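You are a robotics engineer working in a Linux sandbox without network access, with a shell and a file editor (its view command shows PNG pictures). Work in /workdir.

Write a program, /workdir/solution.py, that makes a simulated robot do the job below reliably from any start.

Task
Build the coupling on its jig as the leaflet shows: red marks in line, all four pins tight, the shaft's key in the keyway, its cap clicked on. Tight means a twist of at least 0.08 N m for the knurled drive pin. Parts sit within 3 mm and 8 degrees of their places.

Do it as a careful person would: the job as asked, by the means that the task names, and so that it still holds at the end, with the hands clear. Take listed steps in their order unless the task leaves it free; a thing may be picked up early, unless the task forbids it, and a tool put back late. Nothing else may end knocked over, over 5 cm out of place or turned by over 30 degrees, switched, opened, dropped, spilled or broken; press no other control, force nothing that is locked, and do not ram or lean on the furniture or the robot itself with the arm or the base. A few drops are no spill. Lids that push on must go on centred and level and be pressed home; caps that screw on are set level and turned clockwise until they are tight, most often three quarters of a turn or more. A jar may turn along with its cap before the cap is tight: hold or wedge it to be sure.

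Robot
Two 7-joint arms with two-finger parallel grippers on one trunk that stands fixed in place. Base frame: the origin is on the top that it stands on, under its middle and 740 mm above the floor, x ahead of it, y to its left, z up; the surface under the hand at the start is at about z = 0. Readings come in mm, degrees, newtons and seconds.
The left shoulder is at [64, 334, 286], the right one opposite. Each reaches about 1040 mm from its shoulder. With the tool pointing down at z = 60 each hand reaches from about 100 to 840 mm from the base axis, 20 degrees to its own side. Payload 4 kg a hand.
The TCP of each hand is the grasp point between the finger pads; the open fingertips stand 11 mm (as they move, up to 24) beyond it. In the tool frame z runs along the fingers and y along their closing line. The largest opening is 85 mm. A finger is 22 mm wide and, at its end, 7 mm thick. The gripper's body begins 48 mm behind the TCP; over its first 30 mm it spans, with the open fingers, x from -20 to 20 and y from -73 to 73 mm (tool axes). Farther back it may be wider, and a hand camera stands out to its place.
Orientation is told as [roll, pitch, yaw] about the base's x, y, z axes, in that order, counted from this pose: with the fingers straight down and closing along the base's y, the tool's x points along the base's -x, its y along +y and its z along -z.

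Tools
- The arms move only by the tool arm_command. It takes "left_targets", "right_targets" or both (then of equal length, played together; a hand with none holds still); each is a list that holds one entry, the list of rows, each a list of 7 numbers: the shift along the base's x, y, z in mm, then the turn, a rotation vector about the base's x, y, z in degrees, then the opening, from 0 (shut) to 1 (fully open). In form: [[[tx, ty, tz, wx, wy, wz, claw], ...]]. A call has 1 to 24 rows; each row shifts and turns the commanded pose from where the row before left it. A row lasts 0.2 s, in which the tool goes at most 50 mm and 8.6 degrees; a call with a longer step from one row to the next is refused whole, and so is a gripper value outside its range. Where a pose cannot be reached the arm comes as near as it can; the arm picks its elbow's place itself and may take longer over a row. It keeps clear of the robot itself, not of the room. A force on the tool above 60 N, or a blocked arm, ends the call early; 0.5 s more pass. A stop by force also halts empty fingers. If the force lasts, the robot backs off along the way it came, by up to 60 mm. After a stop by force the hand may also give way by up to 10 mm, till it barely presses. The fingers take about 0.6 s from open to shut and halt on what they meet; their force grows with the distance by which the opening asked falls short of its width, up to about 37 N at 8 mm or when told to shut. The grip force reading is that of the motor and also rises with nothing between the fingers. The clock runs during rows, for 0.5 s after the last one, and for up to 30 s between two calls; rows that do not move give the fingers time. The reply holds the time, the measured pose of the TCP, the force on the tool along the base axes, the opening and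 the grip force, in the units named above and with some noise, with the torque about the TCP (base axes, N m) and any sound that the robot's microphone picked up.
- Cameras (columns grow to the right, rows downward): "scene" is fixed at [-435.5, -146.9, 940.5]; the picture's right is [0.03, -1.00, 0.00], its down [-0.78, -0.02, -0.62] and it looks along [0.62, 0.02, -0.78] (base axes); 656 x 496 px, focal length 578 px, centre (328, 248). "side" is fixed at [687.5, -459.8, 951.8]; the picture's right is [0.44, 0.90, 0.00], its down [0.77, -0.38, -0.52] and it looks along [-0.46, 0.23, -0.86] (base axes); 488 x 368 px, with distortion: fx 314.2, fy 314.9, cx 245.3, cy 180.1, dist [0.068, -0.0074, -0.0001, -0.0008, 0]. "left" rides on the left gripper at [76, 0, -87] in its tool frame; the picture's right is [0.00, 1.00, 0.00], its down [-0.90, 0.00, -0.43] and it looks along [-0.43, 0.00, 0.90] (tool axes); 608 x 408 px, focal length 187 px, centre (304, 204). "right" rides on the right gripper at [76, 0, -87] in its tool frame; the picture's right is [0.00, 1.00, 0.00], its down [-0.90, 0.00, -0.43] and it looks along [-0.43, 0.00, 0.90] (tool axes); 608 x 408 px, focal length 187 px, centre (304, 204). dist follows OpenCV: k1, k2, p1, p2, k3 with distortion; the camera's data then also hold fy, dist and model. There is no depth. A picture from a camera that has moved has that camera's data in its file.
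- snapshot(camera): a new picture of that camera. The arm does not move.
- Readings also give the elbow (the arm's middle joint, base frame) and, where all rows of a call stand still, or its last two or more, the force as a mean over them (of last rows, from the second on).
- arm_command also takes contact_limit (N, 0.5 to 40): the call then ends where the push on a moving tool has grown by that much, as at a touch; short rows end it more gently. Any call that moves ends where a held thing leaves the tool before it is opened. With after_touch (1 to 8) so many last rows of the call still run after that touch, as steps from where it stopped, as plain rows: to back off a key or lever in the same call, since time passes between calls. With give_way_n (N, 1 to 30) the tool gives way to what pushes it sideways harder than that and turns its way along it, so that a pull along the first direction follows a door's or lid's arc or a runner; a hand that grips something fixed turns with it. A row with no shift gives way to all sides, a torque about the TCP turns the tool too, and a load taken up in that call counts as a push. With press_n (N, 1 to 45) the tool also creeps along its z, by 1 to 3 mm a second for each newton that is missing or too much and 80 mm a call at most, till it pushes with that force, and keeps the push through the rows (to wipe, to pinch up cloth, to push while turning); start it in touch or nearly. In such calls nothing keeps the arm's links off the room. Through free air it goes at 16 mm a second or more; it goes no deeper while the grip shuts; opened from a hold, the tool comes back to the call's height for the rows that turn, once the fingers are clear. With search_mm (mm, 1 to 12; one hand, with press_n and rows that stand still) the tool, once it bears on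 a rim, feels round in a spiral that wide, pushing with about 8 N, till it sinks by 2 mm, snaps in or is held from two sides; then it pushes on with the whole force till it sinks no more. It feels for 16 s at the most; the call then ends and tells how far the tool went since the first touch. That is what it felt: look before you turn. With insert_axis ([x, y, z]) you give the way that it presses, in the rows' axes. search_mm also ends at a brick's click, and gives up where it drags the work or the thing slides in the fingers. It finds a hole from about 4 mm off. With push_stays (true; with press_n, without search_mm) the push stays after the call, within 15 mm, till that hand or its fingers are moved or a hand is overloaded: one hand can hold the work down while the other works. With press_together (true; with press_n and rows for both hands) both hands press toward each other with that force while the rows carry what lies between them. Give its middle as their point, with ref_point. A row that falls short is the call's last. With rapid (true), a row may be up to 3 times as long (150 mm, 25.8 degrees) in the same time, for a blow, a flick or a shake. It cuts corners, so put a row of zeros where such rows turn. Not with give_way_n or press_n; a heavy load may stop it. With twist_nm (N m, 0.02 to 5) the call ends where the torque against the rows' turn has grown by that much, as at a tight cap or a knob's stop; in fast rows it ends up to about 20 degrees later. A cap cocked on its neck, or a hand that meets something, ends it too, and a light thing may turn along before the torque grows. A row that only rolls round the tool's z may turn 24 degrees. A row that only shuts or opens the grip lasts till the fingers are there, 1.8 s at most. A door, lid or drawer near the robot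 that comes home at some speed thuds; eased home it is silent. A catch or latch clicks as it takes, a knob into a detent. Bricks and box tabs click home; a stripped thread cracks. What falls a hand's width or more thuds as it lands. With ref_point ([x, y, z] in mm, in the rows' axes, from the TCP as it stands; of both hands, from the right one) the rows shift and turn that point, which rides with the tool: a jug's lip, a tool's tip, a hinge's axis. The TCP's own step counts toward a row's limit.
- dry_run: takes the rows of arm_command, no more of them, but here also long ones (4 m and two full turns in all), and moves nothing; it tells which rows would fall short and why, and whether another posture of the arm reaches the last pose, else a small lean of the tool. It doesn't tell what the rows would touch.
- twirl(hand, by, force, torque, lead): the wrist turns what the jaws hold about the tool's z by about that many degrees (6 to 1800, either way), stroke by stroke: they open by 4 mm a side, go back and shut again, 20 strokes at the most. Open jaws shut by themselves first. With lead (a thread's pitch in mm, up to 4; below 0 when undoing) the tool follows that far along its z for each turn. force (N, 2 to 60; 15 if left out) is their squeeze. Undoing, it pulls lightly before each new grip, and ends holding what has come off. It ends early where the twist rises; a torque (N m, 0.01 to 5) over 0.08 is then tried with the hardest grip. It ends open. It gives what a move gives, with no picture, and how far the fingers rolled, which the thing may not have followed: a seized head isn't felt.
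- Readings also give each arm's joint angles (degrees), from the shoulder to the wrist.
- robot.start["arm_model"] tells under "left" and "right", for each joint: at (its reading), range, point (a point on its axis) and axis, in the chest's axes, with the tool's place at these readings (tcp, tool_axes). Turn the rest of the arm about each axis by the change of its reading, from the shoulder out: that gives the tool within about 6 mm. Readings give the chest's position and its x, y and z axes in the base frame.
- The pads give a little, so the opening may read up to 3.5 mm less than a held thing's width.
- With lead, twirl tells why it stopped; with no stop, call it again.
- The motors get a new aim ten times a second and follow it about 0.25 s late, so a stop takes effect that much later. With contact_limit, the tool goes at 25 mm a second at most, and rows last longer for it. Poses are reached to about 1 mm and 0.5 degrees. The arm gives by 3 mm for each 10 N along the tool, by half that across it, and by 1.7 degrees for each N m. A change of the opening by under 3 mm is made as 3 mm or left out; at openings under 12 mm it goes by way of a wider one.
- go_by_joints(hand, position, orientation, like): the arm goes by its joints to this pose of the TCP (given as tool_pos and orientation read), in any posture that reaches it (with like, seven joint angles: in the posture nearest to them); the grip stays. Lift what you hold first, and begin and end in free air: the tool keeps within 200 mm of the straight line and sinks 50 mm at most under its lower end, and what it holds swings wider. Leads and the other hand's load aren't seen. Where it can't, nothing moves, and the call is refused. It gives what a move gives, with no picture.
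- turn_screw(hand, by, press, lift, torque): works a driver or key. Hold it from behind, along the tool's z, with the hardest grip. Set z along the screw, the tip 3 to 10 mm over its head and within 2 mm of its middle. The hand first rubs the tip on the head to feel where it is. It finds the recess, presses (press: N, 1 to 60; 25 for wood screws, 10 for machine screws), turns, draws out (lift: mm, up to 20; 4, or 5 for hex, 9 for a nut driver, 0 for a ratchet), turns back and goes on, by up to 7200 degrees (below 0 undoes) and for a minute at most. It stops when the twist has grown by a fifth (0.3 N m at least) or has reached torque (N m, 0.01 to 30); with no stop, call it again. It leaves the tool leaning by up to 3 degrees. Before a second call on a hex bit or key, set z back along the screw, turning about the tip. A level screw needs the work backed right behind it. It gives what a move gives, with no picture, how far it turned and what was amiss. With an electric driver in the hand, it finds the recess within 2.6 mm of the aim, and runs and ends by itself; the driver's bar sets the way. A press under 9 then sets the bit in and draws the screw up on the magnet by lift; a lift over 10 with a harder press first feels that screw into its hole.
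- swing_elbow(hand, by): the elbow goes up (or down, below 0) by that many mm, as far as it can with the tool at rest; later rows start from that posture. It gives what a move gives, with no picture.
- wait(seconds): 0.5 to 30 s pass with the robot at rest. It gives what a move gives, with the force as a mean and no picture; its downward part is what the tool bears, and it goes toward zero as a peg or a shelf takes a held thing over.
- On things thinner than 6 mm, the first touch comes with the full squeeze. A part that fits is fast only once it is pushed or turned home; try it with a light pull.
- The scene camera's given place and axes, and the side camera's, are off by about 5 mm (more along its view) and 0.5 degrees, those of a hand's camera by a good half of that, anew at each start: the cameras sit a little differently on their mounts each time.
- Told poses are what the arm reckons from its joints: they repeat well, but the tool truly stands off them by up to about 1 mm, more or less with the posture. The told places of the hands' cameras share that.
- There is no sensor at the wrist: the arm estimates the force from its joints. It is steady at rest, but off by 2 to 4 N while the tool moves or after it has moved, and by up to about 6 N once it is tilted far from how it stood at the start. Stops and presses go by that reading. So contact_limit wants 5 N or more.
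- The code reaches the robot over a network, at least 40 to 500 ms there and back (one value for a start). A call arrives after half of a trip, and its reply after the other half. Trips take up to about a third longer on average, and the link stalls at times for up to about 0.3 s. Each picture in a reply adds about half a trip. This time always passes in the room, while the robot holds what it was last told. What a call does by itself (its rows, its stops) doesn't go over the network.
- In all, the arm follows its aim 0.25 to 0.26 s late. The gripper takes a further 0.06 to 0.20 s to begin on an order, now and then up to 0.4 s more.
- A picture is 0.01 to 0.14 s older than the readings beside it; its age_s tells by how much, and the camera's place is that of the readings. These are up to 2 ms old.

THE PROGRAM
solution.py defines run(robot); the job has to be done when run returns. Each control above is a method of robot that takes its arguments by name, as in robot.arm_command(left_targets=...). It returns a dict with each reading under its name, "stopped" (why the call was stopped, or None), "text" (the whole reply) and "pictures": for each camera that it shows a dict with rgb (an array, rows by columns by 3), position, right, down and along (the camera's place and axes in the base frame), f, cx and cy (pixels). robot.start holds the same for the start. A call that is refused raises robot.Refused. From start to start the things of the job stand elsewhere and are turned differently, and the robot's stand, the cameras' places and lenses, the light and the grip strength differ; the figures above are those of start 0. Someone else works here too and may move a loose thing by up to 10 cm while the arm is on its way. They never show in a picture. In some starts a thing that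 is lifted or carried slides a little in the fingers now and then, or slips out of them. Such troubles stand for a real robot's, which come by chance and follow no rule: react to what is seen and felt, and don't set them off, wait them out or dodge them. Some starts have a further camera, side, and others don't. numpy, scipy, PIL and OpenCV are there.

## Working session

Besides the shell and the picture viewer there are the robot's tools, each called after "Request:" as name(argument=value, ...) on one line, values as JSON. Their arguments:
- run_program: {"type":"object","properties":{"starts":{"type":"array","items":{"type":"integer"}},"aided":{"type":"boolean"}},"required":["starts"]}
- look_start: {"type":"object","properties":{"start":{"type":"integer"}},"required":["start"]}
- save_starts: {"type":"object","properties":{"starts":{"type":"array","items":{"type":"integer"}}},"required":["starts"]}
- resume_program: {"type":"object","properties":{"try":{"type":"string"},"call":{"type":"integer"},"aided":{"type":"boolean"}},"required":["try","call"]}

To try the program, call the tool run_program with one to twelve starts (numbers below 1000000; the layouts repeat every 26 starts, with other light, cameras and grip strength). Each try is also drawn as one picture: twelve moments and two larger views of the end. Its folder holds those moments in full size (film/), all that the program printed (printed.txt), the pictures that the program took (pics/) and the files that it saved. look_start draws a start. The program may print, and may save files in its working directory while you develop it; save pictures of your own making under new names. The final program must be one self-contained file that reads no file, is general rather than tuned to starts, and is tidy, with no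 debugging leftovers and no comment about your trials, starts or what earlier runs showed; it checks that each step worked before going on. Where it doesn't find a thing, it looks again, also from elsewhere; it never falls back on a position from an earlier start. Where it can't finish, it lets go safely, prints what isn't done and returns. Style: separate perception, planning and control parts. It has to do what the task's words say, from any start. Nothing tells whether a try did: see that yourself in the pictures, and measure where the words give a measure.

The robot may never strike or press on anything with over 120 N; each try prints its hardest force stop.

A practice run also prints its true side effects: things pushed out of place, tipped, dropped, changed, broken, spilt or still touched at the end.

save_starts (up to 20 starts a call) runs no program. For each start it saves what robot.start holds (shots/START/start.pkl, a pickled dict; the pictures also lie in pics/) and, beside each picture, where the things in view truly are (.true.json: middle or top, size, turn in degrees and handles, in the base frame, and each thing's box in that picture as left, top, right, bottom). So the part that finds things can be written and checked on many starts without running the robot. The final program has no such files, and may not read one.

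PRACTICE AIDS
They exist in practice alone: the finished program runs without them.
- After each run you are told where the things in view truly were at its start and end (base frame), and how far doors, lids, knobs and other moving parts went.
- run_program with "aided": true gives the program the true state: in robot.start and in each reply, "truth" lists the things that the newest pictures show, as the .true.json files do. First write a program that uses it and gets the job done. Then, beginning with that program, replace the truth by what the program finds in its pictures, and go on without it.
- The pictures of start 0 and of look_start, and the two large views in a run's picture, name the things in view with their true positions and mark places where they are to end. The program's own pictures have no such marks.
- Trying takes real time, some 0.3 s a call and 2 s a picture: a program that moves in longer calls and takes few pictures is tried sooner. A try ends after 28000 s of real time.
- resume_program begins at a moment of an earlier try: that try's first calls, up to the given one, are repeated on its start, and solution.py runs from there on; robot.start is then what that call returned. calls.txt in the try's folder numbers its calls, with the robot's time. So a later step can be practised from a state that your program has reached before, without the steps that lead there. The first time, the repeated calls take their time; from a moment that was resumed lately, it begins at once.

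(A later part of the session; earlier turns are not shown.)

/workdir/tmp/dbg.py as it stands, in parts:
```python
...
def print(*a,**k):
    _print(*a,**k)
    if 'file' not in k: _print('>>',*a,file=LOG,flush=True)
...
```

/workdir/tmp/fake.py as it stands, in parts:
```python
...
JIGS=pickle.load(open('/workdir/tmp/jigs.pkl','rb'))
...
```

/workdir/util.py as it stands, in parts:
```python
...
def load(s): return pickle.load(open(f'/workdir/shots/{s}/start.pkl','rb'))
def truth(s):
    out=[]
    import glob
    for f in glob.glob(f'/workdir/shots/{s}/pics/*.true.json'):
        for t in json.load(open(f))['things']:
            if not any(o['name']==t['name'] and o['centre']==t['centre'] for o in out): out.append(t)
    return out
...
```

```bash
cd /workdir && cat src/80_job.py; cat tmp/dbg.py; cat tmp/t2.py; cat tmp/t44.py; cat tmp/fake.py
```

```text
class Hands:
    """The handling of one part at a time: picking it up, fitting it, and putting it back if that fails."""

    TIGHTENING_TORQUE = 0.15
    THREAD_TURN = 900.0  # a pin turns at least so far before it is home
    STROKES = (60.0, 24.0)  # the shorter one is for tight spots
    TWIRL_TIPS = JIG_TOP + 42.2  # the fingertips' height on a pin's head: just above the hub

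    def __init__(self, arms, eyes):
        self.arms, self.eyes, self.planner, self.station = arms, eyes, arms.planner, arms.planner.station

    # ---- picking up

    def aim_at(self, transfer):
        """Brings the hand near the part and looks. Gives the pose to grasp it from, or None if it has moved."""
        part, planned = transfer.part, Part(transfer.part.kind, transfer.start)
        self.arms.set_opening(transfer.side, transfer.opening)
        self.arms.travel(transfer.side, transfer.pick.joints)
        self.eyes.confirm(transfer.side, part)
        if np.linalg.norm(part.middle - planned.middle) > 4.0 or np.linalg.norm(turn_between(planned.pose, part.pose)) > 8.0:
            return None
        return part.pose @ np.linalg.inv(planned.pose) @ transfer.pick.poses[3]

    def grasp(self, transfer, grasp):
        """Takes hold of the part; gives its pose in the hand, where the jaws have centred it."""
        arms, side, part = self.arms, transfer.side, transfer.part
        arms.move(side, backed_off(grasp, 30.0))
        arms.settle(side, backed_off(grasp, 30.0))
        if arms.feel_toward(side, grasp) < 2.5:
            arms.settle(side, grasp)
            arms.set_opening(side, 0.0)
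            if self.holding(transfer):
                hold = np.linalg.inv(arms.pose(side)) @ part.pose
                return shifted(hold, (0.0, -apply(np.linalg.inv(arms.pose(side)), [grasp[:3, 3]])[0, 1], 0.0))
            arms.set_opening(side, transfer.opening)
        arms.move(side, backed_off(grasp, LOOK_DISTANCE))
        if not part.at_rest:
            self.station.lost.append(part)
        raise Trouble(f"the hand did not get hold of the {part.kind.name}")

    def holding(self, transfer):
        return -3.5 < self.arms.width(transfer.side) - transfer.width < 2.5

    def keep(self, transfer):
        if not self.holding(transfer):
            raise Trouble(f"the {transfer.part.kind.name} slipped in the fingers")

    # ---- putting down

    def let_go(self, transfer):
        arms, side = self.arms, transfer.side
        arms.set_opening(side, min(arms.width(side), transfer.width + 3.0) + RELEASE_PLAY)
        arms.load[side] = np.zeros((0, 4))
        arms.move(side, backed_off(arms.pose(side), 50.0))

    def set_down(self, transfer, target):
        arms, side = self.arms, transfer.side
        arms.feel_toward(side, shifted(target, 12.0 * UP))
        arms.feel_toward(side, shifted(target, -0.5 * UP), 10.0, 6.0)
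        if arms.width(side) < 4.0:
            raise Trouble(f"the {transfer.part.kind.name} slipped out of the hand")
        self.let_go(transfer)

    def insert(self, transfer, target):
        """Lowers the part into its seat, feeling for the hole if it meets the rim."""
        arms, side, seat = self.arms, transfer.side, transfer.seat
        depth = seat.entry - seat.short
        above = shifted(target, (depth + 4.0) * UP)

        def height():
            self.keep(transfer)
            return arms.pose(side)[2, 3] - target[2, 3]

        if arms.feel_toward(side, above) < 2.5:
            arms.settle(side, above)
            self.keep(transfer)
            arms.feel_toward(side, shifted(target, -0.7 * UP), 10.0, 6.0)
        for _ in range(2):
            if 2.5 < height() < depth + 6.0:
                arms.rows(side, np.zeros((8, 6)), press_n=9.0, insert_axis=[0, 0, -1], search_mm=5.0)
        if not -5.0 < height() < min(depth / 2, 8.0):
            arms.move(side, shifted(arms.pose(side), (depth + HOVER_HEIGHT - height()) * UP), 40.0)
            raise Trouble(f"the {transfer.part.kind.name} did not go in")

    def click_on(self, side):
        """Presses the cap, which sits on the shaft, until it is heard to snap."""
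        arms, start = self.arms, self.arms.pose(side)
        for depth in (5.0, 8.0, 11.0, None):
            if any("snap" in sound for sound in arms.sounds):
                push = max(arms.reading[f"{side}_wrist_force"][2] - 3.0, 0.0)
                arms.move(side, shifted(arms.pose(side), 0.3 * push * UP), 10.0)
                return
            if depth:
                arms.move(side, shifted(start, -depth * UP), 5.0, contact_limit=32.0)
        arms.move(side, shifted(start, (SEATS[CAP][1] + HOVER_HEIGHT) * UP), 40.0)
        raise Trouble("the cap did not click")

    def fit(self, transfer, hold, place):
        """Puts the held part, which hovers over its seat, into it."""
        arms, side, part = self.arms, transfer.side, transfer.part
        base = self.eyes.see_coupling(side)
        seat = seat_on(base, part.kind, place)
        axes = base[:3, :3] @ self.station.jig[:3, :3].T @ transfer.place.poses[2][:3, :3]
        arms.sounds.clear()
        self.insert(transfer, make_pose(seat.pose[:3, 3] + seat.short * UP - axes @ hold[:3, 3], axes))
        if part.kind is CAP:
            self.click_on(side)
        self.let_go(transfer)
        part.pose = seated_pose(base, part.kind, place)
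        part.fitted = part.kind is not FLANGE or self.eyes.marks_in_line([arms.look(side)], part)

    # ---- whole moves

    def carry_out(self, transfer, place=None):
        """Takes a part to a spot on the bench, or to that place on the jig."""
        arms, side, part = self.arms, transfer.side, transfer.part
        grasp = self.aim_at(transfer)
        if grasp is None:
            return
        hold = self.grasp(transfer, grasp)
        self.station.parts.remove(part)
        arms.load[side] = part_spheres(part.kind, hold)
        lifted = shifted(grasp, transfer.pick.poses[5][:3, 3] - transfer.pick.poses[4][:3, 3])
        posture, _ = self.planner.models[side].follow(self.planner.joints[side], lifted)
        path = arms.find_way(side, posture, transfer.place.joints)
        if path is None:
            self.let_go(transfer)
            self.station.parts.append(part)
            raise Trouble(f"no clear way to carry the {part.kind.name}")
        try:
            arms.move(side, lifted)
            self.keep(transfer)
            arms.travel(side, transfer.place.joints, path)
            self.keep(transfer)
            if transfer.seat.on_bench:
                self.set_down(transfer, transfer.place.poses[2])
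                part.pose = transfer.end
            else:
                self.fit(transfer, hold, place)
        except Trouble:
            self.take_back(transfer, hold, posture, grasp)
            raise
        self.station.parts.append(part)
        if part.fitted:
            self.eyes.check_seat(side, part)

    def take_back(self, transfer, hold, posture, grasp):
        """After a mishap: puts the part back where it was picked up, or else notes where it left the hand."""
        arms, side, part = self.arms, transfer.side, transfer.part
        arms.call("wait", seconds=0.5)
        if arms.width(side) > 4.0:
            with suppress(Trouble):
                arms.travel(side, posture)
                self.set_down(transfer, grasp)
                self.station.parts.append(part)
                return
        if arms.width(side) > 4.0:
            lowest = (apply(arms.pose(side), arms.spheres(side)[:, :3])[:, 2] - arms.spheres(side)[:, 3]).min()
            arms.feel_toward(side, shifted(arms.pose(side), -lowest * UP))
        self.station.lost.append(Part(part.kind, arms.pose(side) @ hold))
        self.let_go(transfer)

    def stance_at(self, pin, stroke):
        """The best way for an arm to take a pin's head from above with room to roll by a stroke, or None."""
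        width = 2 * PIN.radius
        grips = tool_pose((*pin.pose[:2, 3], self.TWIRL_TIPS + fingertip_reach(width)), np.arange(0.0, 360.0, 7.5))
        hand = hand_spheres(width + 10.0)
        swept = np.vstack([np.column_stack([hand[:, :3] @ turn.T, hand[:, 3]])
                           for turn in spin(2, np.linspace(-10.0, stroke + 5.0, 6))])
        poses = np.stack([backed_off(grips, 50.0), grips], 1)
        ways = [way for side in SIDES for way in self.planner.reach(side, poses, [hand, swept], [])]
        return min(ways, key=lambda way: way.cost + (way.joints[6] / 100) ** 2, default=None)

    def tighten(self, pin):
        """Turns a pin that stands in its hole until it is tight."""
        arms, width = self.arms, 2 * PIN.radius
        for stroke in self.STROKES:
            way = self.stance_at(pin, stroke)
            if way:
                break
        else:
            raise Trouble("a pin is out of reach")
        side = way.side
        arms.set_opening(side, width + 10.0)
        arms.travel(side, way.joints)
        flange = Post(self.station.jig[:3, 3], FLANGE_RADIUS, JIG_TOP + 21.0, 0.0)
        share, pose = fit_edges([arms.look(side)], PIN, pin.pose, [flange], 3.0)
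        if share > 0.3:
            pin.pose = pose
        tight = self.screw_in(side, pin, make_pose((*pin.pose[:2, 3], way.poses[1][2, 3]), way.poses[1][:3, :3]), stroke)
        arms.set_opening(side, width + 10.0)
        arms.move(side, backed_off(arms.pose(side), 50.0))
        if not tight:
            raise Trouble("a pin did not come tight")
        pin.pose = shifted(pin.pose, -SEATS[PIN][2] * UP)

    def screw_in(self, side, pin, grip, stroke):
        """Twirls a pin; tells whether its thread has run out and the twist reaches the torque on grip after grip."""
        arms, stops = self.arms, 0
        for _ in range(int(2400 / stroke)):
            if arms.feel_toward(side, grip) > 2.5:
                break
            reading = arms.call("twirl", hand=side, by=stroke, force=15, torque=self.TIGHTENING_TORQUE)
            pin.turned += reading["fingers rolled"]
            if reading["stopped"] and "torque" not in reading["stopped"]:
                break
            stops = stops + 1 if reading["stopped"] else 0
            if stops >= (2 if pin.turned > self.THREAD_TURN else 5):
                return True
        return False


class Job:
    """The leaflet's steps in their order, each tried again after a fresh look if it goes wrong."""

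    ATTEMPTS = 10

    def __init__(self, robot):
        self.station = Station()
        self.planner = Planner(robot.start, self.station)
        self.transfers = TransferPlanner(self.planner)
        self.arms = Arms(robot, self.planner)
        self.eyes = Eyes(self.arms)
        self.hands = Hands(self.arms, self.eyes)
        self.steps = [("find the jig", self.find_jig),
                      ("find the parts", self.eyes.take_stock),
                      ("make room", self.make_room),
                      *((f"put in bush {k}", self.fit, BUSH, k) for k in (1, 2, 3, 4)),
                      ("put in the spigot", self.fit, SPIGOT),
                      ("put on the spacer", self.fit, SPACER),
                      ("put on the flange, red marks in line", self.fit, FLANGE),
                      *((f"put in pin {k}", self.fit, PIN, k) for k in (1, 2, 3, 4)),
                      *((f"tighten pin {k}", self.tighten, k) for k in (1, 2, 3, 4)),
                      ("put in the shaft, key in the keyway", self.fit, SHAFT),
                      ("click on the cap", self.fit, CAP)]

    def find_jig(self):
        self.eyes.find_station()
        self.planner.choose_rest()

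    def make_room(self):
        """Brings into the open what is propped up, or what the hands could not get at beside the finished coupling."""
        for kind in (PIN, SHAFT, CAP) * 2:
            self.eyes.find_lost()
            for part in [p for p in self.station.loose(kind) if not p.at_rest or self.transfers.hemmed_in(p)]:
                seat = seat_on(self.station.jig, kind, self.station.free_places(kind)[0])
                transfer = self.transfers.choose([part], seat, lambda _: False)
                if transfer:
                    with suppress(Trouble):
                        self.hands.carry_out(transfer)

    def fit(self, kind, number=1):
        """Goes on until so many parts of a kind are on the jig."""
        station = self.station
        for _ in range(12):
            self.eyes.find_lost()
            if len(station.fitted(kind)) >= number:
                return
            if kind in (PIN, SHAFT, CAP):
                self.fit(FLANGE)
            parts, place = station.loose(kind), station.free_places(kind)[0]
            if not parts:
                station.lost.append(Part(kind, station.jig))
                raise Trouble(f"no {kind.name} is in sight")
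            known = kind is not SHAFT or not parts[0].at_rest or self.eyes.study_key(parts[0])
            transfer = self.transfers.choose(parts, seat_on(station.jig, kind, place), lambda part: known and part.at_rest)
            if transfer is None:
                station.lost.append(parts[0])
                raise Trouble(f"no way to bring a {kind.name} to its place")
            try:
                self.hands.carry_out(transfer, place)
            except Trouble:
                self.transfers.failed_grasps.append(transfer.pick.poses[3])
                raise
        raise Trouble(f"the {kind.name} did not get to its place")

    def tighten(self, number):
        self.hands.tighten(self.station.fitted(PIN)[number - 1])

    def attempt(self, name, action, *arguments):
        for _ in range(self.ATTEMPTS):
            try:
                action(*arguments)
                return True
            except (Trouble, self.arms.robot.Refused) as trouble:
                print(f"{name}: {trouble}")
        return False

    def run(self):
        while self.steps and self.attempt(*self.steps[0]):
            self.steps.pop(0)
        for side in sorted(self.planner.rest, key=self.arms.resting.__contains__):
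            self.attempt(f"clear the {side} hand", self.arms.rest, side)
        print("Not done: " + "; ".join(step[0] for step in self.steps) if self.steps else "The coupling is built.")


def run(robot):
    Job(robot).run()

import pickle, time, traceback, copy, sys
np.set_printoptions(precision=1,suppress=True,linewidth=200)
LOG=open('log.txt','w')
def log(*a): print(*a,file=LOG,flush=True)
def note(*a): print(*a);log(*a)
_call=Arms.call;NC=[0];TRUTH=[[]];KEEP=[]
def _logged(self,control,**a):
    side=a.get('hand') or ('left' if 'left_targets' in a else 'right')
    opt={k:v for k,v in a.items() if k not in('left_targets','right_targets','hand','position','orientation','like')}
    try: r=_call(self,control,**a)
    except self.robot.Refused as e: log('  REFUSED',control,e);raise
    NC[0]+=1;extra=[l[:90] for l in r['text'].split('\n') if l and not l.startswith(('left','right','time_s','chest'))]
    log('  ',NC[0],r['time_s'],sys._getframe(2).f_code.co_name,control[:5],side[0],opt or '',*[r[side+'_'+k] for k in('tool_pos','wrist_force','grip_width')+(('orientation','ft_torque') if 'screw_in' in [sys._getframe(i).f_code.co_name for i in range(1,6)] else ())],extra or '')
    return r
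Arms.call=_logged
def _look(self,camera):
    r=self.robot.snapshot(camera=camera);NC[0]+=1;TRUTH[0]=r.get('truth',[])
    v=self.view_of(camera,r['pictures'][camera]);v.n=NC[0];log('  ',NC[0],'look',camera,sys._getframe(1).f_code.co_name)
    st=self.planner.station
    KEEP.append(dict(n=NC[0],width=self.width(camera),by=sys._getframe(1).f_code.co_name,cam=camera,pic={k:(cv2.imencode('.png',np.ascontiguousarray(x[...,:3]))[1].tobytes() if k=='rgb' else x) for k,x in r['pictures'][camera].items()},fix=self.camera_fix.get(camera),tool=self.pose(camera) if camera in SIDES else None,truth=TRUTH[0],
      sph=self.planner.robot_spheres({s:self.spheres(s) for s in SIDES}).astype(np.float32),jig=st.jig,leaflet=st.leaflet,wall=st.wall,parts=[(p.kind.name,p.pose,p.fitted) for p in st.parts]))
    return v
Arms.look=_look
TN={'bush':'bush','spigot':'spigot','spacer':'spacer','flange':'flange','pin':'drive pin','shaft':'keyed shaft','cap':'cap'}
def true_near(kind,p):
    T=[t for t in TRUTH[0] if TN[kind.name] in t['name'] and 'box' not in t['name']]
    return min(T,key=lambda t:np.linalg.norm(t['centre']-p)) if T else None
def against_truth(p):
    t=true_near(p.kind,p.middle)
    return f"err {(p.middle-t['centre']).round(1)} tilt {round(p.tilt)}/{t['tilt']}"+(f" yaw {round(wrap(t['yaw']-90-azimuth_of(p.pose[:3,0])))}" if p.kind.keyed and p.tilt<10 else '') if t else 'no truth'
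_see=Eyes.see_coupling;HELD=[None]
def _seec(self,side):
    r=_see(self,side);t,hold=HELD[0];log('     in hand',against_truth(Part(t.part.kind,self.arms.pose(side)@hold)),'base',r[:2,3],round(azimuth_of(r[:3,0]),1));return r
Eyes.see_coupling=_seec
_gr=Hands.grasp
def _grasp(self,t,g):
    h=_gr(self,t,g);HELD[0]=t,h
    DROP[0]=None
    if RNG[0].random()<INJECT.get(t.part.kind.name,0) and DROPPED[0]<MAXDROPS: DROP[0]=RNG[0].random()**DROPBIAS
    return h
Hands.grasp=_grasp
INJECT={};DROP=[None];RNG=[np.random.default_rng(0)];DROPPED=[0];MAXDROPS=6;DROPBIAS=.5
_ta=Arms._travel_alone
def _travel(self,side,goal,path=None):
    if DROP[0] is None or not len(self.load[side]) or not path: return _ta(self,side,goal,path)
    Q=np.array([self.planner.joints[side],*path]);L=np.r_[0,np.cumsum(np.abs(np.diff(Q,axis=0)).max(1))];x=min(DROP[0]*1.15,1)*L[-1];DROP[0]=None;DROPPED[0]+=1
    for q in [*Q[1:][L[1:]<x],np.array([np.interp(x,L,c) for c in Q.T])]: self._swing(side,q)
    self.set_opening(side,self.width(side)+8);self.call('wait',seconds=1.);self.set_opening(side,0)
    p=Part(HELD[0][0].part.kind,self.pose(side)@HELD[0][1])
    raise Trouble(f'INJECTED drop at {p.middle.round()} tilt {round(p.tilt)} from jig {round(np.linalg.norm((p.middle-self.planner.station.jig[:3,3])[:2]))}')
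Arms._travel_alone=_travel
_fs=fit_stray
def fit_stray(views,kind,place,reach,solids):
    t=time.time();s,p=_fs(views,kind,place,reach,solids);log('     stray',kind.name,'at',place,[v.n for v in views],'sure %.2f'%s,p.middle,against_truth(p),'%.0fs'%(time.time()-t));return s,p
_us=unexplained_spots
def unexplained_spots(*a):
    r=_us(*a);log('     spots',r);return r
def shows_in_seat(views,part,solids,_f=shows_in_seat):
    r=_f(views,part,solids);log('     seat',part.kind.name,'%.2f'%fit_edges(views,part.kind,part.pose,solids,1.0)[0],r,against_truth(part));return r
def refine_part(views,part,solids,_f=refine_part):
    r=_f(views,part,solids)
    if sys._getframe(1).f_code.co_name!='list_parts': log('     refine',part.kind.name,'%.2f'%r,against_truth(part))
    return r
_co=Hands.carry_out
def _carry(self,t,*a):
    lean=lambda T:round(np.degrees(np.arctan2(T[2,0],-T[2,2])))
    log('TRANSFER',t.part.kind.name,t.part.middle,t.pick.side,'stage' if t.seat.on_bench else '',lean(t.pick.poses[0]),lean(t.place.poses[0]),t.width,t.opening,round(t.cost,1),t.pick.joints,t.place.joints)
    return _co(self,t,*a)
Hands.carry_out=_carry
_att=Job.attempt
def _attempt(self,name,*a):
    log('STEP',name,'after call',NC[0]);st=self.station
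    pickle.dump(dict(left=len(self.steps),station=(st.jig,st.leaflet,st.wall,[(p.kind.name,p.pose,p.fitted) for p in st.parts],st.surveyed),fix=self.arms.camera_fix,seen=self.eyes.jig_as_seen,rest=self.planner.rest,resting=self.arms.resting,opening=self.arms.opening,
       start={k:({c:{'position':p['position']} for c,p in v.items()} if k=='pictures' else v) for k,v in self.start.items() if k!='truth'}),open('state_%d.pkl'%NC[0],'wb'))
    return _att(self,name,*a)
Job.attempt=_attempt
_print=print
def print(*a,**k):
    _print(*a,**k)
    if 'file' not in k: _print('>>',*a,file=LOG,flush=True)
def note(*a): print(*a)
RESUME=None
def run(robot):
    RNG[0]=np.random.default_rng(int(robot.start['pictures']['scene']['rgb'].sum()))
    try:
        if RESUME:
            import base64
            S=pickle.loads(base64.b64decode(RESUME[1]));now=robot.start;robot.start=S['start'];job=Job(robot);robot.start=now;st=job.station;NC[0]=RESUME[0]
            st.jig,st.leaflet,st.wall,P,st.surveyed=S['station'];st.parts=[Part([k for k in KINDS if k.name==n][0],p,f) for n,p,f in P]
            job.arms.camera_fix,job.eyes.jig_as_seen,job.planner.rest,job.arms.resting,job.arms.opening=S['fix'],S['seen'],S['rest'],S['resting'],S['opening']
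            job.steps=job.steps[-S['left']:];job.start=S['start'];job.arms.call('wait',seconds=0.5)
        else: job=Job(robot);job.start=dict(robot.start)
        job.run()
    except Exception: print(traceback.format_exc())
    pickle.dump(KEEP,open('keep.pkl','wb'))
import sys; sys.path.insert(0,'/workdir')
from util import *
import time
exec(''.join(open(f'src/{f}').read() for f in ('10_geometry.py','20_things.py','30_vision.py','40_arm.py')))
np.set_printoptions(precision=1,suppress=True)
def spheres(d):
    out=[]
    for side in SIDES:
        m=ArmModel(d,side);q=np.array(d[side+'_joint angles']);fr=m.frames(q)
        for (a,b),r in zip(m.links(fr),m.link_radii):
            out+=[[*(a+(b-a)*t),r] for t in np.linspace(0,1,7)]
        H=hand_spheres(85);out+=np.c_[apply(m.forward(q),H[:,:3]),H[:,3]].tolist()
    out+=[[*(MAST[2].a+(MAST[2].b-MAST[2].a)*t),24] for t in np.linspace(0,1,25)]
    return np.array(out)
res={}
for s in STARTS:
    d=load(s);t=time.time();V=[View(c,p,spheres(d)) for c,p in d['pictures'].items()]
    out=[]
    for W in (V,[v for v in V if v.name!='side']):
        sc,J=find_jig(W);sl,Lf=find_leaflet(W,J);w=find_back_wall(W,J)
        L=[t for t in truth(s) if t['name']=='leaflet'][0]
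        out+=['| %.2f'%sc,J[:2,3],'%.0f'%azimuth_of(J[:3,0]),'L %.2f'%sl,Lf[:2,3]-L['centre'][:2],'%.0f'%wrap(azimuth_of(Lf[:3,0])+90-L['yaw']),'wall',w]
        res.setdefault(s,(J,Lf))
    B=[(t['name'][-4:],apply(np.linalg.inv(J),[t['centre']])[0][:2].round()) for t in truth(s) if t['name'] in('buffer box','coupling carton','leaflet')]
    print(s,*out,*B,'%.1f'%(time.time()-t))
pickle.dump(res,open('tmp/jigs.pkl','wb'))
exec(open('/workdir/tmp/fake.py').read())
for n in map(int,sys.argv[1:]):
    R,st,pl,ar=world(n);st.parts=true_parts(truth(n),n);st.surveyed=True;tp=TransferPlanner(pl);out=[];T0=time.time()
    pl.joints=dict(pl.rest)
    for kind in [BUSH]*4+[SPIGOT,SPACER,FLANGE]+[PIN]*4+[SHAFT,CAP]:
        seat=seat_on(st.jig,kind,st.free_places(kind)[0]);s=''
        for k in range(4):
            x=tp.choose(st.loose(kind),seat,lambda p:p.at_rest)
            if not x: s+='NONE';break
            side=x.side;m=pl.models[side];pl.joints[other_side(side)]=pl.rest[other_side(side)]
            def way(a,b,w,load):
                for c in ((9.,4.) if len(load) else (20.,10.,4.)):
                    p=PathSearch(pl,side,a,b,hand_spheres(w),load,c).find()
                    if p is not None: return '%d'%len(p)+('' if c>8 else '!')
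                return 'FAIL'
            s+=side[0]+way(pl.joints[side],x.pick.joints,x.opening,np.zeros((0,4)))
            q=x.pick.joints
            for P in x.pick.poses[1:6]: q,_=m.follow(q,P)
            st.parts.remove(x.part);s+='/'+way(q,x.place.joints,x.width,part_spheres(kind,np.linalg.inv(x.pick.poses[4])@x.start));st.parts.append(x.part)
            q=x.place.joints
            for P in x.place.poses[1:]: q,_=m.follow(q,P)
            pl.joints[side]=q
            if not x.seat.on_bench: break
            x.part.pose=x.end;s+='>'
        part=x.part if x else st.loose(kind)[0]
        out.append(kind.name[:3]+':'+s)
        part.pose,part.fitted=shifted(seat.pose,5*UP*(kind is PIN)),True
    print(n,'%ds'%(time.time()-T0),' '.join(out),flush=True)
exec(open('/workdir/tmp/lib.py').read())
JIGS=pickle.load(open('/workdir/tmp/jigs.pkl','rb'))
NAMES={'buffer bush':BUSH,'centring spigot':SPIGOT,'bronze spacer':SPACER,'coupling flange':FLANGE,'keyed shaft':SHAFT,'shaft cap':CAP,'knurled drive pin':PIN}
def true_parts(T,n=None):
    out=[]
    for t in T:
        k=NAMES.get(t['name'])
        if not k: continue
        c=np.array(t['centre'],float)
        if t['tilt']>45:
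            P=lying_pose(k,c,t['yaw'] if n is None else pickle.load(open('/workdir/tmp/ph.pkl','rb'))[n,tuple(c)],90-t['tilt'])
            if t['tilt']==90:P[2,3]=k.radius
        else: P=upright(c-UP*k.length/2,t['yaw']-90)
        out.append(Part(k,P))
    return out
class Fake:
    class Refused(Exception): pass
    def __init__(s,n):
        s.start=load(n);s.r=dict(s.start);s.m={k:ArmModel(s.start,k) for k in SIDES};s.calls=0
    def set(s,side,q):
        T=s.m[side].forward(q);s.r=dict(s.r)
        s.r[side+'_joint angles']=q.tolist();s.r[side+'_tool_pos']=T[:3,3].tolist();s.r[side+'_orientation']=Rotation.from_matrix(T[:3,:3]@TOOL_DOWN).as_euler('xyz',degrees=True).tolist();s.calls+=1
        return s.r
    def go_by_joints(s,hand,position,orientation,like):
        s.r['time_s']+=1.2+np.abs(np.subtract(like,s.r[hand+'_joint angles'])).max()/20
        return s.set(hand,np.array(like))
def world(n):
    R=Fake(n);st=Station();st.jig,st.leaflet=JIGS[n];st.wall=528.
    pl=Planner(R.start,st);ar=Arms(R,pl);pl.choose_rest();return R,st,pl,ar
DATA={0:'007',14:'007',3:'008',6:'008',9:'008',17:'008',22:'008',24:'008'}
def data(n):
    out,jig,leaf,wall,fix,T=pickle.load(open(f'/workdir/runs/{DATA[n]}_start{n}/out.pkl','rb'))
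    st=Station(jig,leaf,wall);V=[]
    for tag,cam,pic,sph,q in out:
        v=View(cam,pic,sph);v.pose=v.told@fix.get(cam,np.eye(4));v.hide_block(planner_of(st).leaflet(5.));v.tag=tag;V.append(v)
    return st,V,T
def crop(v,X,half=36,scale=4,g=.7):
    u=v.project(np.array([X],float))[0];M=np.array([[1/scale,0,u[0]-half],[0,1/scale,u[1]-half]])
    im=cv2.warpAffine(v.rgb,M,(2*half*scale,2*half*scale),flags=cv2.INTER_CUBIC|cv2.WARP_INVERSE_MAP)
    return gamma(np.clip(im,0,255),g).copy(),lambda P:(P-(u-half))*scale
def data2(n):
    st,V,T=data(n)
    import os
    f=f'/workdir/tmp/fix{n}.pkl'
    if not os.path.exists(f): pickle.dump({side:calibrate_camera([v for v in V if v.tag=='survey' and v.name==side][:7],st.jig)[0] for side in SIDES},open(f,'wb'))
    F=pickle.load(open(f,'rb'))
    for v in V: v.pose=v.told@F.get(v.name,np.eye(4))
    return st,V,T
KN={k.name:k for k in KINDS}
def kept(run):
    out=[]
    for d in pickle.load(open(f'/workdir/runs/{run}/keep.pkl','rb')):
        d['pic']['rgb']=cv2.imdecode(np.frombuffer(d['pic']['rgb'],np.uint8),1);out.append(d)
    return out
def view_of(d):
    v=View(d['cam'],d['pic'],d['sph'].astype(float))
    if d['fix'] is not None: v.pose=v.told@d['fix']
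    st=Station(d['jig'],d['leaflet'],d['wall'],[Part(KN[n],p,f) for n,p,f in d['parts']])
    if st.leaflet is not None: v.hide_block(planner_of(st).leaflet(5.))
    return v,st
def draw(im,v,P,col=(0,255,0),sc=1,closed=True):
    cv2.polylines(im,[np.round(((v.project(np.array(P,float))+.5)*sc-.5)*8).astype(np.int32)],closed,col,1,cv2.LINE_AA,3)

def planner_of(st):
    pl=Planner.__new__(Planner);pl.station=st;return pl
```

```bash
cd /workdir && nproc && cat tmp/lib.py | head -20 && cp tmp/jigs.pkl tmp/jigs_old.pkl && timeout 560 python3 tmp/t2.py 2>&1 | cut -c1-230
```

```text
2
import sys,glob,time; sys.path.insert(0,'/workdir')
from util import *
for _f in sorted(glob.glob('/workdir/src/[0-8]*.py')): exec(compile(open(_f).read(),_f,'exec'))
np.set_printoptions(precision=2,suppress=True,linewidth=170)
0 | 0.61 [ 254. -194.] -135 L 0.74 [-3. -6.] 0 wall 528.0 | 0.59 [ 258. -200.] -135 L 0.84 [ -3. -10.] -0 wall 528.0 ('flet', array([-309.,   77.])) 2.3
1 | 0.78 [192.  84.] -180 L 0.89 [-2.  7.] 0 wall 528.0 | 0.76 [192.  84.] -180 L 0.80 [-4.  5.] -0 wall 528.0 ('flet', array([-346.,  -19.])) (' box', array([-408., -456.])) 2.2
2 | 0.57 [202. 126.] -180 L 0.64 [-6.  2.] 0 wall 528.0 | 0.52 [202. 124.] -180 L 0.56 [ 0. -4.] -0 wall 528.0 ('flet', array([-290.,  100.])) (' box', array([-398., -466.])) 2.4
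3 | 0.64 [ 338. -262.] -136 L 0.70 [5.4 0.5] 0 wall 528.0 | 0.68 [ 340. -262.] -136 L 0.77 [5.4 0.5] 0 wall 528.0 ('flet', array([-313.,   19.])) 2.5
4 | 0.66 [ 252. -224.] -180 L 0.82 [4. 1.] 0 wall 528.0 | 0.69 [ 250. -218.] -180 L 0.86 [4. 1.] 0 wall 528.0 ('flet', array([-256., -137.])) ('rton', array([-390.,  522.])) (' box', array([-400., -458.])) 2.4
5 | 0.65 [ 328. -260.] -136 L 0.69 [-0.6 -1.5] -0 wall 528.0 | 0.65 [ 328. -262.] -136 L 0.70 [-0.6 -1.5] -0 wall 540.0 ('flet', array([-261.,   63.])) 2.1
6 | 0.84 [254. 278.] -180 L 0.84 [3. 1.] -0 wall 528.0 | 0.85 [254. 280.] -180 L 0.84 [3. 1.] -0 wall 528.0 ('flet', array([-249.,  111.])) 2.3
7 | 0.61 [ 256. -214.] -180 L 0.60 [ 3. -3.] 0 wall 528.0 | 0.62 [ 256. -214.] -180 L 0.63 [ 1. -3.] 0 wall 516.0 ('flet', array([-239.,  -13.])) 2.3
8 | 0.72 [ 246. -222.] -180 L 0.83 [-5.  0.] 0 wall 528.0 | 0.73 [ 246. -224.] -180 L 0.84 [-5.  2.] -0 wall 528.0 ('flet', array([-327.,   80.])) 2.4
9 | 0.67 [ 336. -264.] -135 L 0.81 [-0. -3.] -0 wall 528.0 | 0.66 [ 336. -262.] -135 L 0.83 [-0. -1.] -2 wall 528.0 ('flet', array([-284.,   33.])) 2.6
10 | 0.63 [ 266. -188.] -135 L 0.53 [14. -7.] 0 wall 528.0 | 0.72 [ 268. -186.] -136 L 0.67 [11.4 -6.5] 0 wall 528.0 ('flet', array([-320.,   52.])) 2.4
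11 | 0.47 [200. 234.] -178 L 0.55 [-5.2 -1.2] -0 wall 576.0 | 0.27 [222. 236.] 177 L 0.42 [-1.4  4.3] 2 wall 540.0 ('flet', array([-274.,   43.])) (' box', array([-354., -473.])) 2.3
12 | 0.75 [ 334. -262.] -135 L 0.72 [ 3. -0.] 0 wall 528.0 | 0.74 [ 336. -262.] -135 L 0.79 [ 3. -0.] 0 wall 528.0 ('flet', array([-322.,   33.])) 2.3
13 | 0.47 [ 334. -262.] -135 L 0.71 [5. 2.] 0 wall 528.0 | 0.41 [ 334. -260.] -135 L 0.41 [-5. 10.] -2 wall 528.0 ('flet', array([-332.,   18.])) 2.4
14 | 0.10 [184. 184.] 169 L 0.69 [2.9 5.6] 0 wall 540.0 | 0.10 [184. 176.] 169 L 0.72 [2.9 5.6] 0 wall 540.0 (' box', array([-271., -525.])) ('flet', array([-275.,  -97.])) 2.3
15 | 0.68 [ 198. -170.] 179 L 0.86 [-0.  -0.9] 0 wall 528.0 | 0.74 [ 198. -168.] -180 L 0.92 [0. 0.] 0 wall 528.0 ('flet', array([-324.,   98.])) ('rton', array([-392.,  522.])) 2.1
16 | 0.59 [ 334. -268.] -135 L 0.75 [ 4. -5.] 0 wall 528.0 | 0.63 [ 334. -268.] -136 L 0.84 [ 5.4 -6.5] 0 wall 528.0 ('flet', array([-314.,   96.])) 1.9
17 | 0.60 [196. 130.] 178 L 0.82 [-5.2 -6.8] -0 wall 540.0 | 0.64 [196. 130.] 178 L 0.85 [-5.2 -6.8] -0 wall 540.0 ('flet', array([-294.,  -21.])) ('rton', array([-412.,  506.])) 2.1
18 | 0.68 [ 334. -266.] -135 L 0.80 [ 2. -6.] 0 wall 528.0 | 0.29 [ 330. -266.] -134 L 0.81 [ 4.5 -4.6] -0 wall 540.0 ('flet', array([-341.,   10.])) 2.0
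20 | 0.60 [248.  80.] -179 L 0.55 [-1.  -1.1] 0 wall 528.0 | 0.60 [248.  80.] -179 L 0.51 [-1.  -1.1] 0 wall 528.0 ('flet', array([-306.,   81.])) ('rton', array([-383.,  527.])) 2.2
21 | 0.67 [ 258. -260.] -135 L 0.84 [-6.  5.] 0 wall 528.0 | 0.66 [ 258. -258.] -136 L 0.85 [-6.6  5.5] 0 wall 528.0 ('flet', array([-317.,   66.])) 2.2
22 | 0.47 [148. 176.] 178 L 0.88 [-2.2  5.2] 0 wall 540.0 | 0.36 [148. 176.] 178 L 0.88 [-2.2  5.2] 0 wall 540.0 (' box', array([-386., -478.])) ('flet', array([-315.,   34.])) 2.1
23 | 0.62 [ 334. -264.] -136 L 0.80 [-1.6 -6.5] -0 wall 528.0 | 0.63 [ 334. -264.] -137 L 0.81 [-2.2 -6. ] -0 wall 528.0 ('flet', array([-292.,  -33.])) 2.0
24 | 0.73 [250. 180.] -180 L 0.79 [ 0. -1.] -0 wall 540.0 | 0.76 [250. 180.] -180 L 0.83 [0. 1.] -0 wall 540.0 ('flet', array([-332.,  -21.])) (' box', array([-400., -460.])) 2.4
25 | 0.70 [ 336. -264.] -136 L 0.91 [ 4.4 -4.5] -0 wall 540.0 | 0.76 [ 334. -266.] -136 L 0.93 [ 4.4 -6.5] -0 wall 528.0 ('flet', array([-335.,   41.])) 2.3
```

```bash
cd /workdir && (python3 tmp/t44.py 0 1 2 3 4 5 6 7 8 9 10 11 12 > tmp/t44a.txt 2>&1 &) ; (python3 tmp/t44.py 13 14 15 16 17 18 20 21 22 23 24 25 > tmp/t44b.txt 2>&1 &) ; grep -h -i "leant\|force" runs/0[23]*/log.txt | grep -o "\['.*" | sed 's/[0-9.]\+/N/g' | sort | uniq -c | sort -rn | head -20; echo; grep -il "leant" runs/*/log.txt
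```

```text
   2728 ['fingers rolled: N', 'strokes: N']
    311 ['fingers rolled: N', 'strokes: N', 'stopped: the twist at the wrist rose to the torque asked for']
     92 ['stopped in row N (right hand): the force on the tool changed by as much as was asked; the ']
     75 ['stopped in row N (left hand): the force on the tool changed by as much as was asked; the c']
     39 ['stopped in row N (right hand): the force on the tool changed by as much as was asked; the']
     26 ['stopped in row N (left hand): the force on the tool changed by as much as was asked; the ']
     12 ['fingers rolled: N', 'strokes: N', 'stopped: the jaws are shut, and hold nothing']
      3 ['the right forearm leant on something, up to N N']
      3 ['hardest press of base, trunk or arm so far: N N', 'stops so far: N, the hardest at N N', 'stopped (left hand): the force on the tool passed its limit at N N (the readings are from']
      2 ['hardest press of base, trunk or arm so far: N N', 'stops so far: N, the hardest at N N', 'stopped (right hand): the force on the tool passed its limit at N N (the readings are fro']
      1 ['the right wrist leant on something, up to N N']
      1 ['the right forearm leant on something, up to N N', 'hardest press of base, trunk or arm so far: N N', 'stops so far: N, the hardest at N N']
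      1 ['the right forearm leant on something, up to N N', 'hardest press of base, trunk or arm so far: N N', 'stops so far: N']
      1 ['the right forearm leant on something, up to N N', 'hardest press of base, trunk or arm so far: N N', 'stops so far: N', 'stopped in row N (right hand): the arm was blocked (forearm on something outside); the com']
      1 ['hardest press of base, trunk or arm so far: N N', 'stops so far: N, the hardest at N N', 'stopped in row N (left hand): the force on the tool changed by as much as was asked; the c']

runs/022_start14/log.txt
runs/025_start42/log.txt
runs/032_start53/log.txt
```

```bash
cd /workdir && grep -n -i -B3 -A6 "leant" runs/032_start53/log.txt | cut -c1-260 | head -70
```

```text
253-   216 630.9 move arm_c r  [337.0, -44.5, 82.3] [-0.2, 1.0, -1.5] 43.0 
254-TRANSFER spigot [338.2 -41.7  10. ] right stage 45 -45 20.0 40.0 3.3 [ 23.1  59.8   0.   72.  -23.3  88.  155.3] [61.8 61.   0.  73.  19.3 87.6 19.6]
255-   217 634.4 set_opening arm_c r  [337.0, -44.7, 82.0] [-0.3, 1.0, -1.7] 39.9 
256:   218 650.4 <genexpr> go_by r  [399.2, -49.9, 75.9] [0.9, 0.1, -0.4] 39.9 ['the right forearm leant on something, up to 20 N']
257-   219 look right confirm
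258-     refine spigot 0.54 no truth
259:   220 652.2 move arm_c r  [394.7, -45.8, 70.1] [1.3, 0.3, -0.5] 39.9 ['the right forearm leant on something, up to 69 N', 'hardest press of base, trunk or arm so far: 68 N', 'stops so far: 1', 'stopped in row 4 (right hand): the arm was blocked (forearm o
260:   221 654.7 move arm_c r  [373.0, -48.9, 47.0] [1.2, -0.5, 0.3] 39.9 ['the right forearm leant on something, up to 35 N', 'hardest press of base, trunk or arm so far: 68 N', 'stops so far: 1']
261-   222 657.1 move arm_c r {'contact_limit': 7.0} [353.9, -45.3, 27.1] [1.0, 0.3, 0.1] 39.9 ['hardest press of base, trunk or arm so far: 68 N', 'stops so far: 1']
262-   223 658.4 move arm_c r  [353.1, -44.1, 27.4] [0.7, 0.5, 0.4] 39.9 ['hardest press of base, trunk or arm so far: 68 N', 'stops so far: 1']
263-   224 659.9 set_opening arm_c r  [353.2, -44.1, 27.3] [1.0, 0.3, 0.3] 19.6 ['hardest press of base, trunk or arm so far: 68 N', 'stops so far: 1']
264-   225 662.5 move arm_c r  [353.3, -45.4, 46.8] [0.2, 0.3, -1.7] 19.6 ['hardest press of base, trunk or arm so far: 68 N', 'stops so far: 1']
265-   226 666.7 <genexpr> go_by r  [354.0, -70.1, 48.4] [-0.4, -2.2, -1.3] 19.6 ['hardest press of base, trunk or arm so far: 68 N', 'stops so far: 1']
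266-   227 671.1 <genexpr> go_by r  [337.8, -25.0, 52.6] [-1.9, -2.5, -1.7] 19.6 ['hardest press of base, trunk or arm so far: 68 N', 'stops so far: 1']
--
505-   430 1292.2 move arm_c r {'contact_limit': 7.0} [343.5, -55.9, 27.1] [1.8, 2.8, 1.8] 39.9 ['hardest press of base, trunk or arm so far: 68 N', 'stops so far: 4, the hardest at 73 N']
506-   431 1293.7 set_opening arm_c r  [343.6, -56.1, 27.1] [0.1, 3.6, 0.1] 19.6 ['hardest press of base, trunk or arm so far: 68 N', 'stops so far: 4, the hardest at 73 N']
507-   432 1301.1 move arm_c r  [343.3, -56.1, 47.1] [1.0, 3.4, -0.5] 19.6 ['hardest press of base, trunk or arm so far: 68 N', 'stops so far: 4, the hardest at 73 N']
508:   433 1305.5 <genexpr> go_by r  [340.7, -37.9, 45.9] [-0.3, 1.1, -0.9] 19.6 ['the right forearm leant on something, up to 5 N', 'hardest press of base, trunk or arm so far: 68 N', 'stops so far: 4, the hardest at 73 N']
509-   434 1308.0 <genexpr> go_by r  [343.5, -28.8, 56.9] [-1.8, -2.1, -1.6] 19.6 ['hardest press of base, trunk or arm so far: 68 N', 'stops so far: 4, the hardest at 73 N']
510-   435 1310.5 <genexpr> go_by r  [343.9, -25.5, 52.9] [-2.2, -3.6, -1.9] 19.6 ['hardest press of base, trunk or arm so far: 68 N', 'stops so far: 4, the hardest at 73 N']
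511-   436 1312.0 move arm_c r {'contact_limit': 7.0} [343.4, -26.0, 44.0] [-1.3, -2.2, 0.0] 19.6 ['hardest press of base, trunk or arm so far: 68 N', 'stops so far: 4, the hardest at 73 N']
512-   437 1314.5 move arm_c r {'contact_limit': 6.0} [343.7, -25.1, 34.0] [-1.5, -2.9, 4.2] 19.6 ['hardest press of base, trunk or arm so far: 68 N', 'stops so far: 4, the hardest at 73 N']
513-   438 1316.3 set_opening arm_c r  [343.7, -25.1, 33.9] [-1.5, -2.8, -0.5] 28.7 ['hardest press of base, trunk or arm so far: 68 N', 'stops so far: 4, the hardest at 73 N']
514-   439 1317.9 move arm_c r  [354.6, 7.9, 67.8] [-1.2, -3.0, -1.9] 28.7 ['hardest press of base, trunk or arm so far: 68 N', 'stops so far: 4, the hardest at 73 N']
```

```bash
cd /workdir && cat > tmp/t60.py <<'E'
exec(open('/workdir/tmp/fake.py').read())
import os,re
TJ={}
for r in sorted(glob.glob('runs/0[123]*_start*')):
    S=sorted(glob.glob(r+'/state_*.pkl'),key=lambda f:int(re.findall(r'state_(\d+)',f)[0]))
    if len(S)>2:
        s=pickle.load(open(S[2],'rb'))
        if s['station'][0] is not None: TJ[int(r.split('start')[1])%26]=s['station'][0]
for n,(J,L) in JIGS.items():
    if n in TJ:
        t=[t for t in truth(n) if t['name']=='leaflet'][0]
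        e=(L[:3,3]-t['centre'])*[1,1,0];d=(J[:3,3]-TJ[n][:3,3])*[1,1,0]
        print(n,'leaflet err',(e@L[:3,:3])[:2],'jig err',(d@L[:3,:3])[:2],'after',((e-d)@L[:3,:3])[:2])
E
python3 tmp/t60.py; cat tmp/t44a.txt tmp/t44b.txt
```

```text
0 leaflet err [6.46 1.84] jig err [ 6.65 -3.24] after [-0.18  5.08]
1 leaflet err [ 1.07 -7.2 ] jig err [ 6.21 -5.68] after [-5.15 -1.53]
2 leaflet err [ 5.37 -3.35] jig err [-0.74  3.94] after [ 6.11 -7.29]
3 leaflet err [-4.55  2.98] jig err [-3.64  3.21] after [-0.92 -0.23]
4 leaflet err [-3.99 -1.03] jig err [-1.88  4.41] after [-2.11 -5.44]
5 leaflet err [1.45 0.68] jig err [ 1.29 -4.24] after [0.16 4.92]
6 leaflet err [-2.99 -1.03] jig err [-4.83  2.08] after [ 1.84 -3.11]
7 leaflet err [-3.13  2.87] jig err [-5.68 -6.43] after [2.55 9.3 ]
8 leaflet err [ 4.98 -0.39] jig err [3.86 1.79] after [ 1.13 -2.18]
9 leaflet err [2.08 2.18] jig err [-0.8   3.52] after [ 2.88 -1.34]
10 leaflet err [-1.06 15.61] jig err [-4.97  2.4 ] after [ 3.91 13.21]
11 leaflet err [5.26 0.73] jig err [-0.74 -4.41] after [6.   5.13]
12 leaflet err [-1.64  2.5 ] jig err [-0.93  1.62] after [-0.71  0.88]
13 leaflet err [-4.41  3.06] jig err [-0.83  1.72] after [-3.59  1.34]
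14 leaflet err [-3.56 -5.15] jig err [-34.62   0.19] after [31.06 -5.34]
15 leaflet err [0.1  0.88] jig err [1.91 0.01] after [-1.81  0.87]
16 leaflet err [0.11 6.4 ] jig err [3.2  5.94] after [-3.09  0.47]
17 leaflet err [5.69 6.35] jig err [4.  0.3] after [1.69 6.05]
18 leaflet err [4.25 4.69] jig err [2.77 4.66] after [1.48 0.03]
20 leaflet err [0.95 1.19] jig err [1.54 0.46] after [-0.59  0.74]
21 leaflet err [-0.57 -7.79] jig err [ 0.65 -3.98] after [-1.22 -3.81]
22 leaflet err [ 0.69 -5.62] jig err [3.11 4.02] after [-2.42 -9.64]
23 leaflet err [6.02 2.91] jig err [0.25 3.23] after [ 5.77 -0.32]
24 leaflet err [0.06 1.  ] jig err [-0.48 -0.47] after [0.55 1.47]
25 leaflet err [1.53 6.11] jig err [0.   4.44] after [1.52 1.67]
```

```bash
cd /workdir && grep -h -o "'stopped[^']*'" runs/0[23]*/log.txt | sed 's/[0-9.]\+/N/g; s/left\|right/S/g' | cut -c1-84 | sort | uniq -c | sort -rn | head -20; echo; grep -h "passed its limit" runs/0[23]*/log.txt | cut -c1-120;  grep -l "passed its limit" runs/0[23]*/log.txt; cat tmp/t44a.txt tmp/t44b.txt
```

```text
    311 'stopped: the twist at the wrist rose to the torque asked for'
    233 'stopped in row N (S hand): the force on the tool changed by as much as was asked; t
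     35 'stopped in row N (S hand): it sank and bears again, or is held from two sides; the 
     23 'stopped (S hand): the held thing S the tool; the commanded pose is now the measured
     12 'stopped: the jaws are shut, and hold nothing'
      6 'stopped in row N (S hand): the held thing S the tool; the commanded pose is now the
      5 'stopped (S hand): the force on the tool passed its limit at N N (the readings are f
      1 'stopped in row N (S hand): the arm was blocked (forearm on something outside); the 

   265 777.5 <genexpr> go_by l  [435.0, 113.5, 223.2] [0.1, 3.1, 0.4] 39.9 ['hardest press of base, trunk or arm so far:
>> put in the spigot: the left arm was stopped on its way: stopped (left hand): the force on the tool passed its limit a
   267 787.0 <genexpr> go_by l  [426.2, 60.8, 210.9] [-1.1, 2.7, 0.2] 39.9 ['hardest press of base, trunk or arm so far:
>> put in the spigot: the left arm was stopped on its way: stopped (left hand): the force on the tool passed its limit a
   269 802.7 <genexpr> go_by l  [423.1, 64.5, 210.7] [0.2, 3.1, 3.3] 39.9 ['hardest press of base, trunk or arm so far: 
>> put in the spigot: the left arm was stopped on its way: stopped (left hand): the force on the tool passed its limit a
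   490 1466.1 <genexpr> go_by r  [492.8, -307.0, 245.7] [-0.9, 1.5, -0.4] 39.9 ['hardest press of base, trunk or arm so 
>> put in the spigot: the right arm was stopped on its way: stopped (right hand): the force on the tool passed its limit
   492 1470.7 <genexpr> go_by r  [483.8, -230.5, 236.3] [-1.8, 1.2, -2.7] 43.0 ['hardest press of base, trunk or arm so 
>> put in the spigot: the right arm was stopped on its way: stopped (right hand): the force on the tool passed its limit
runs/032_start53/log.txt
```

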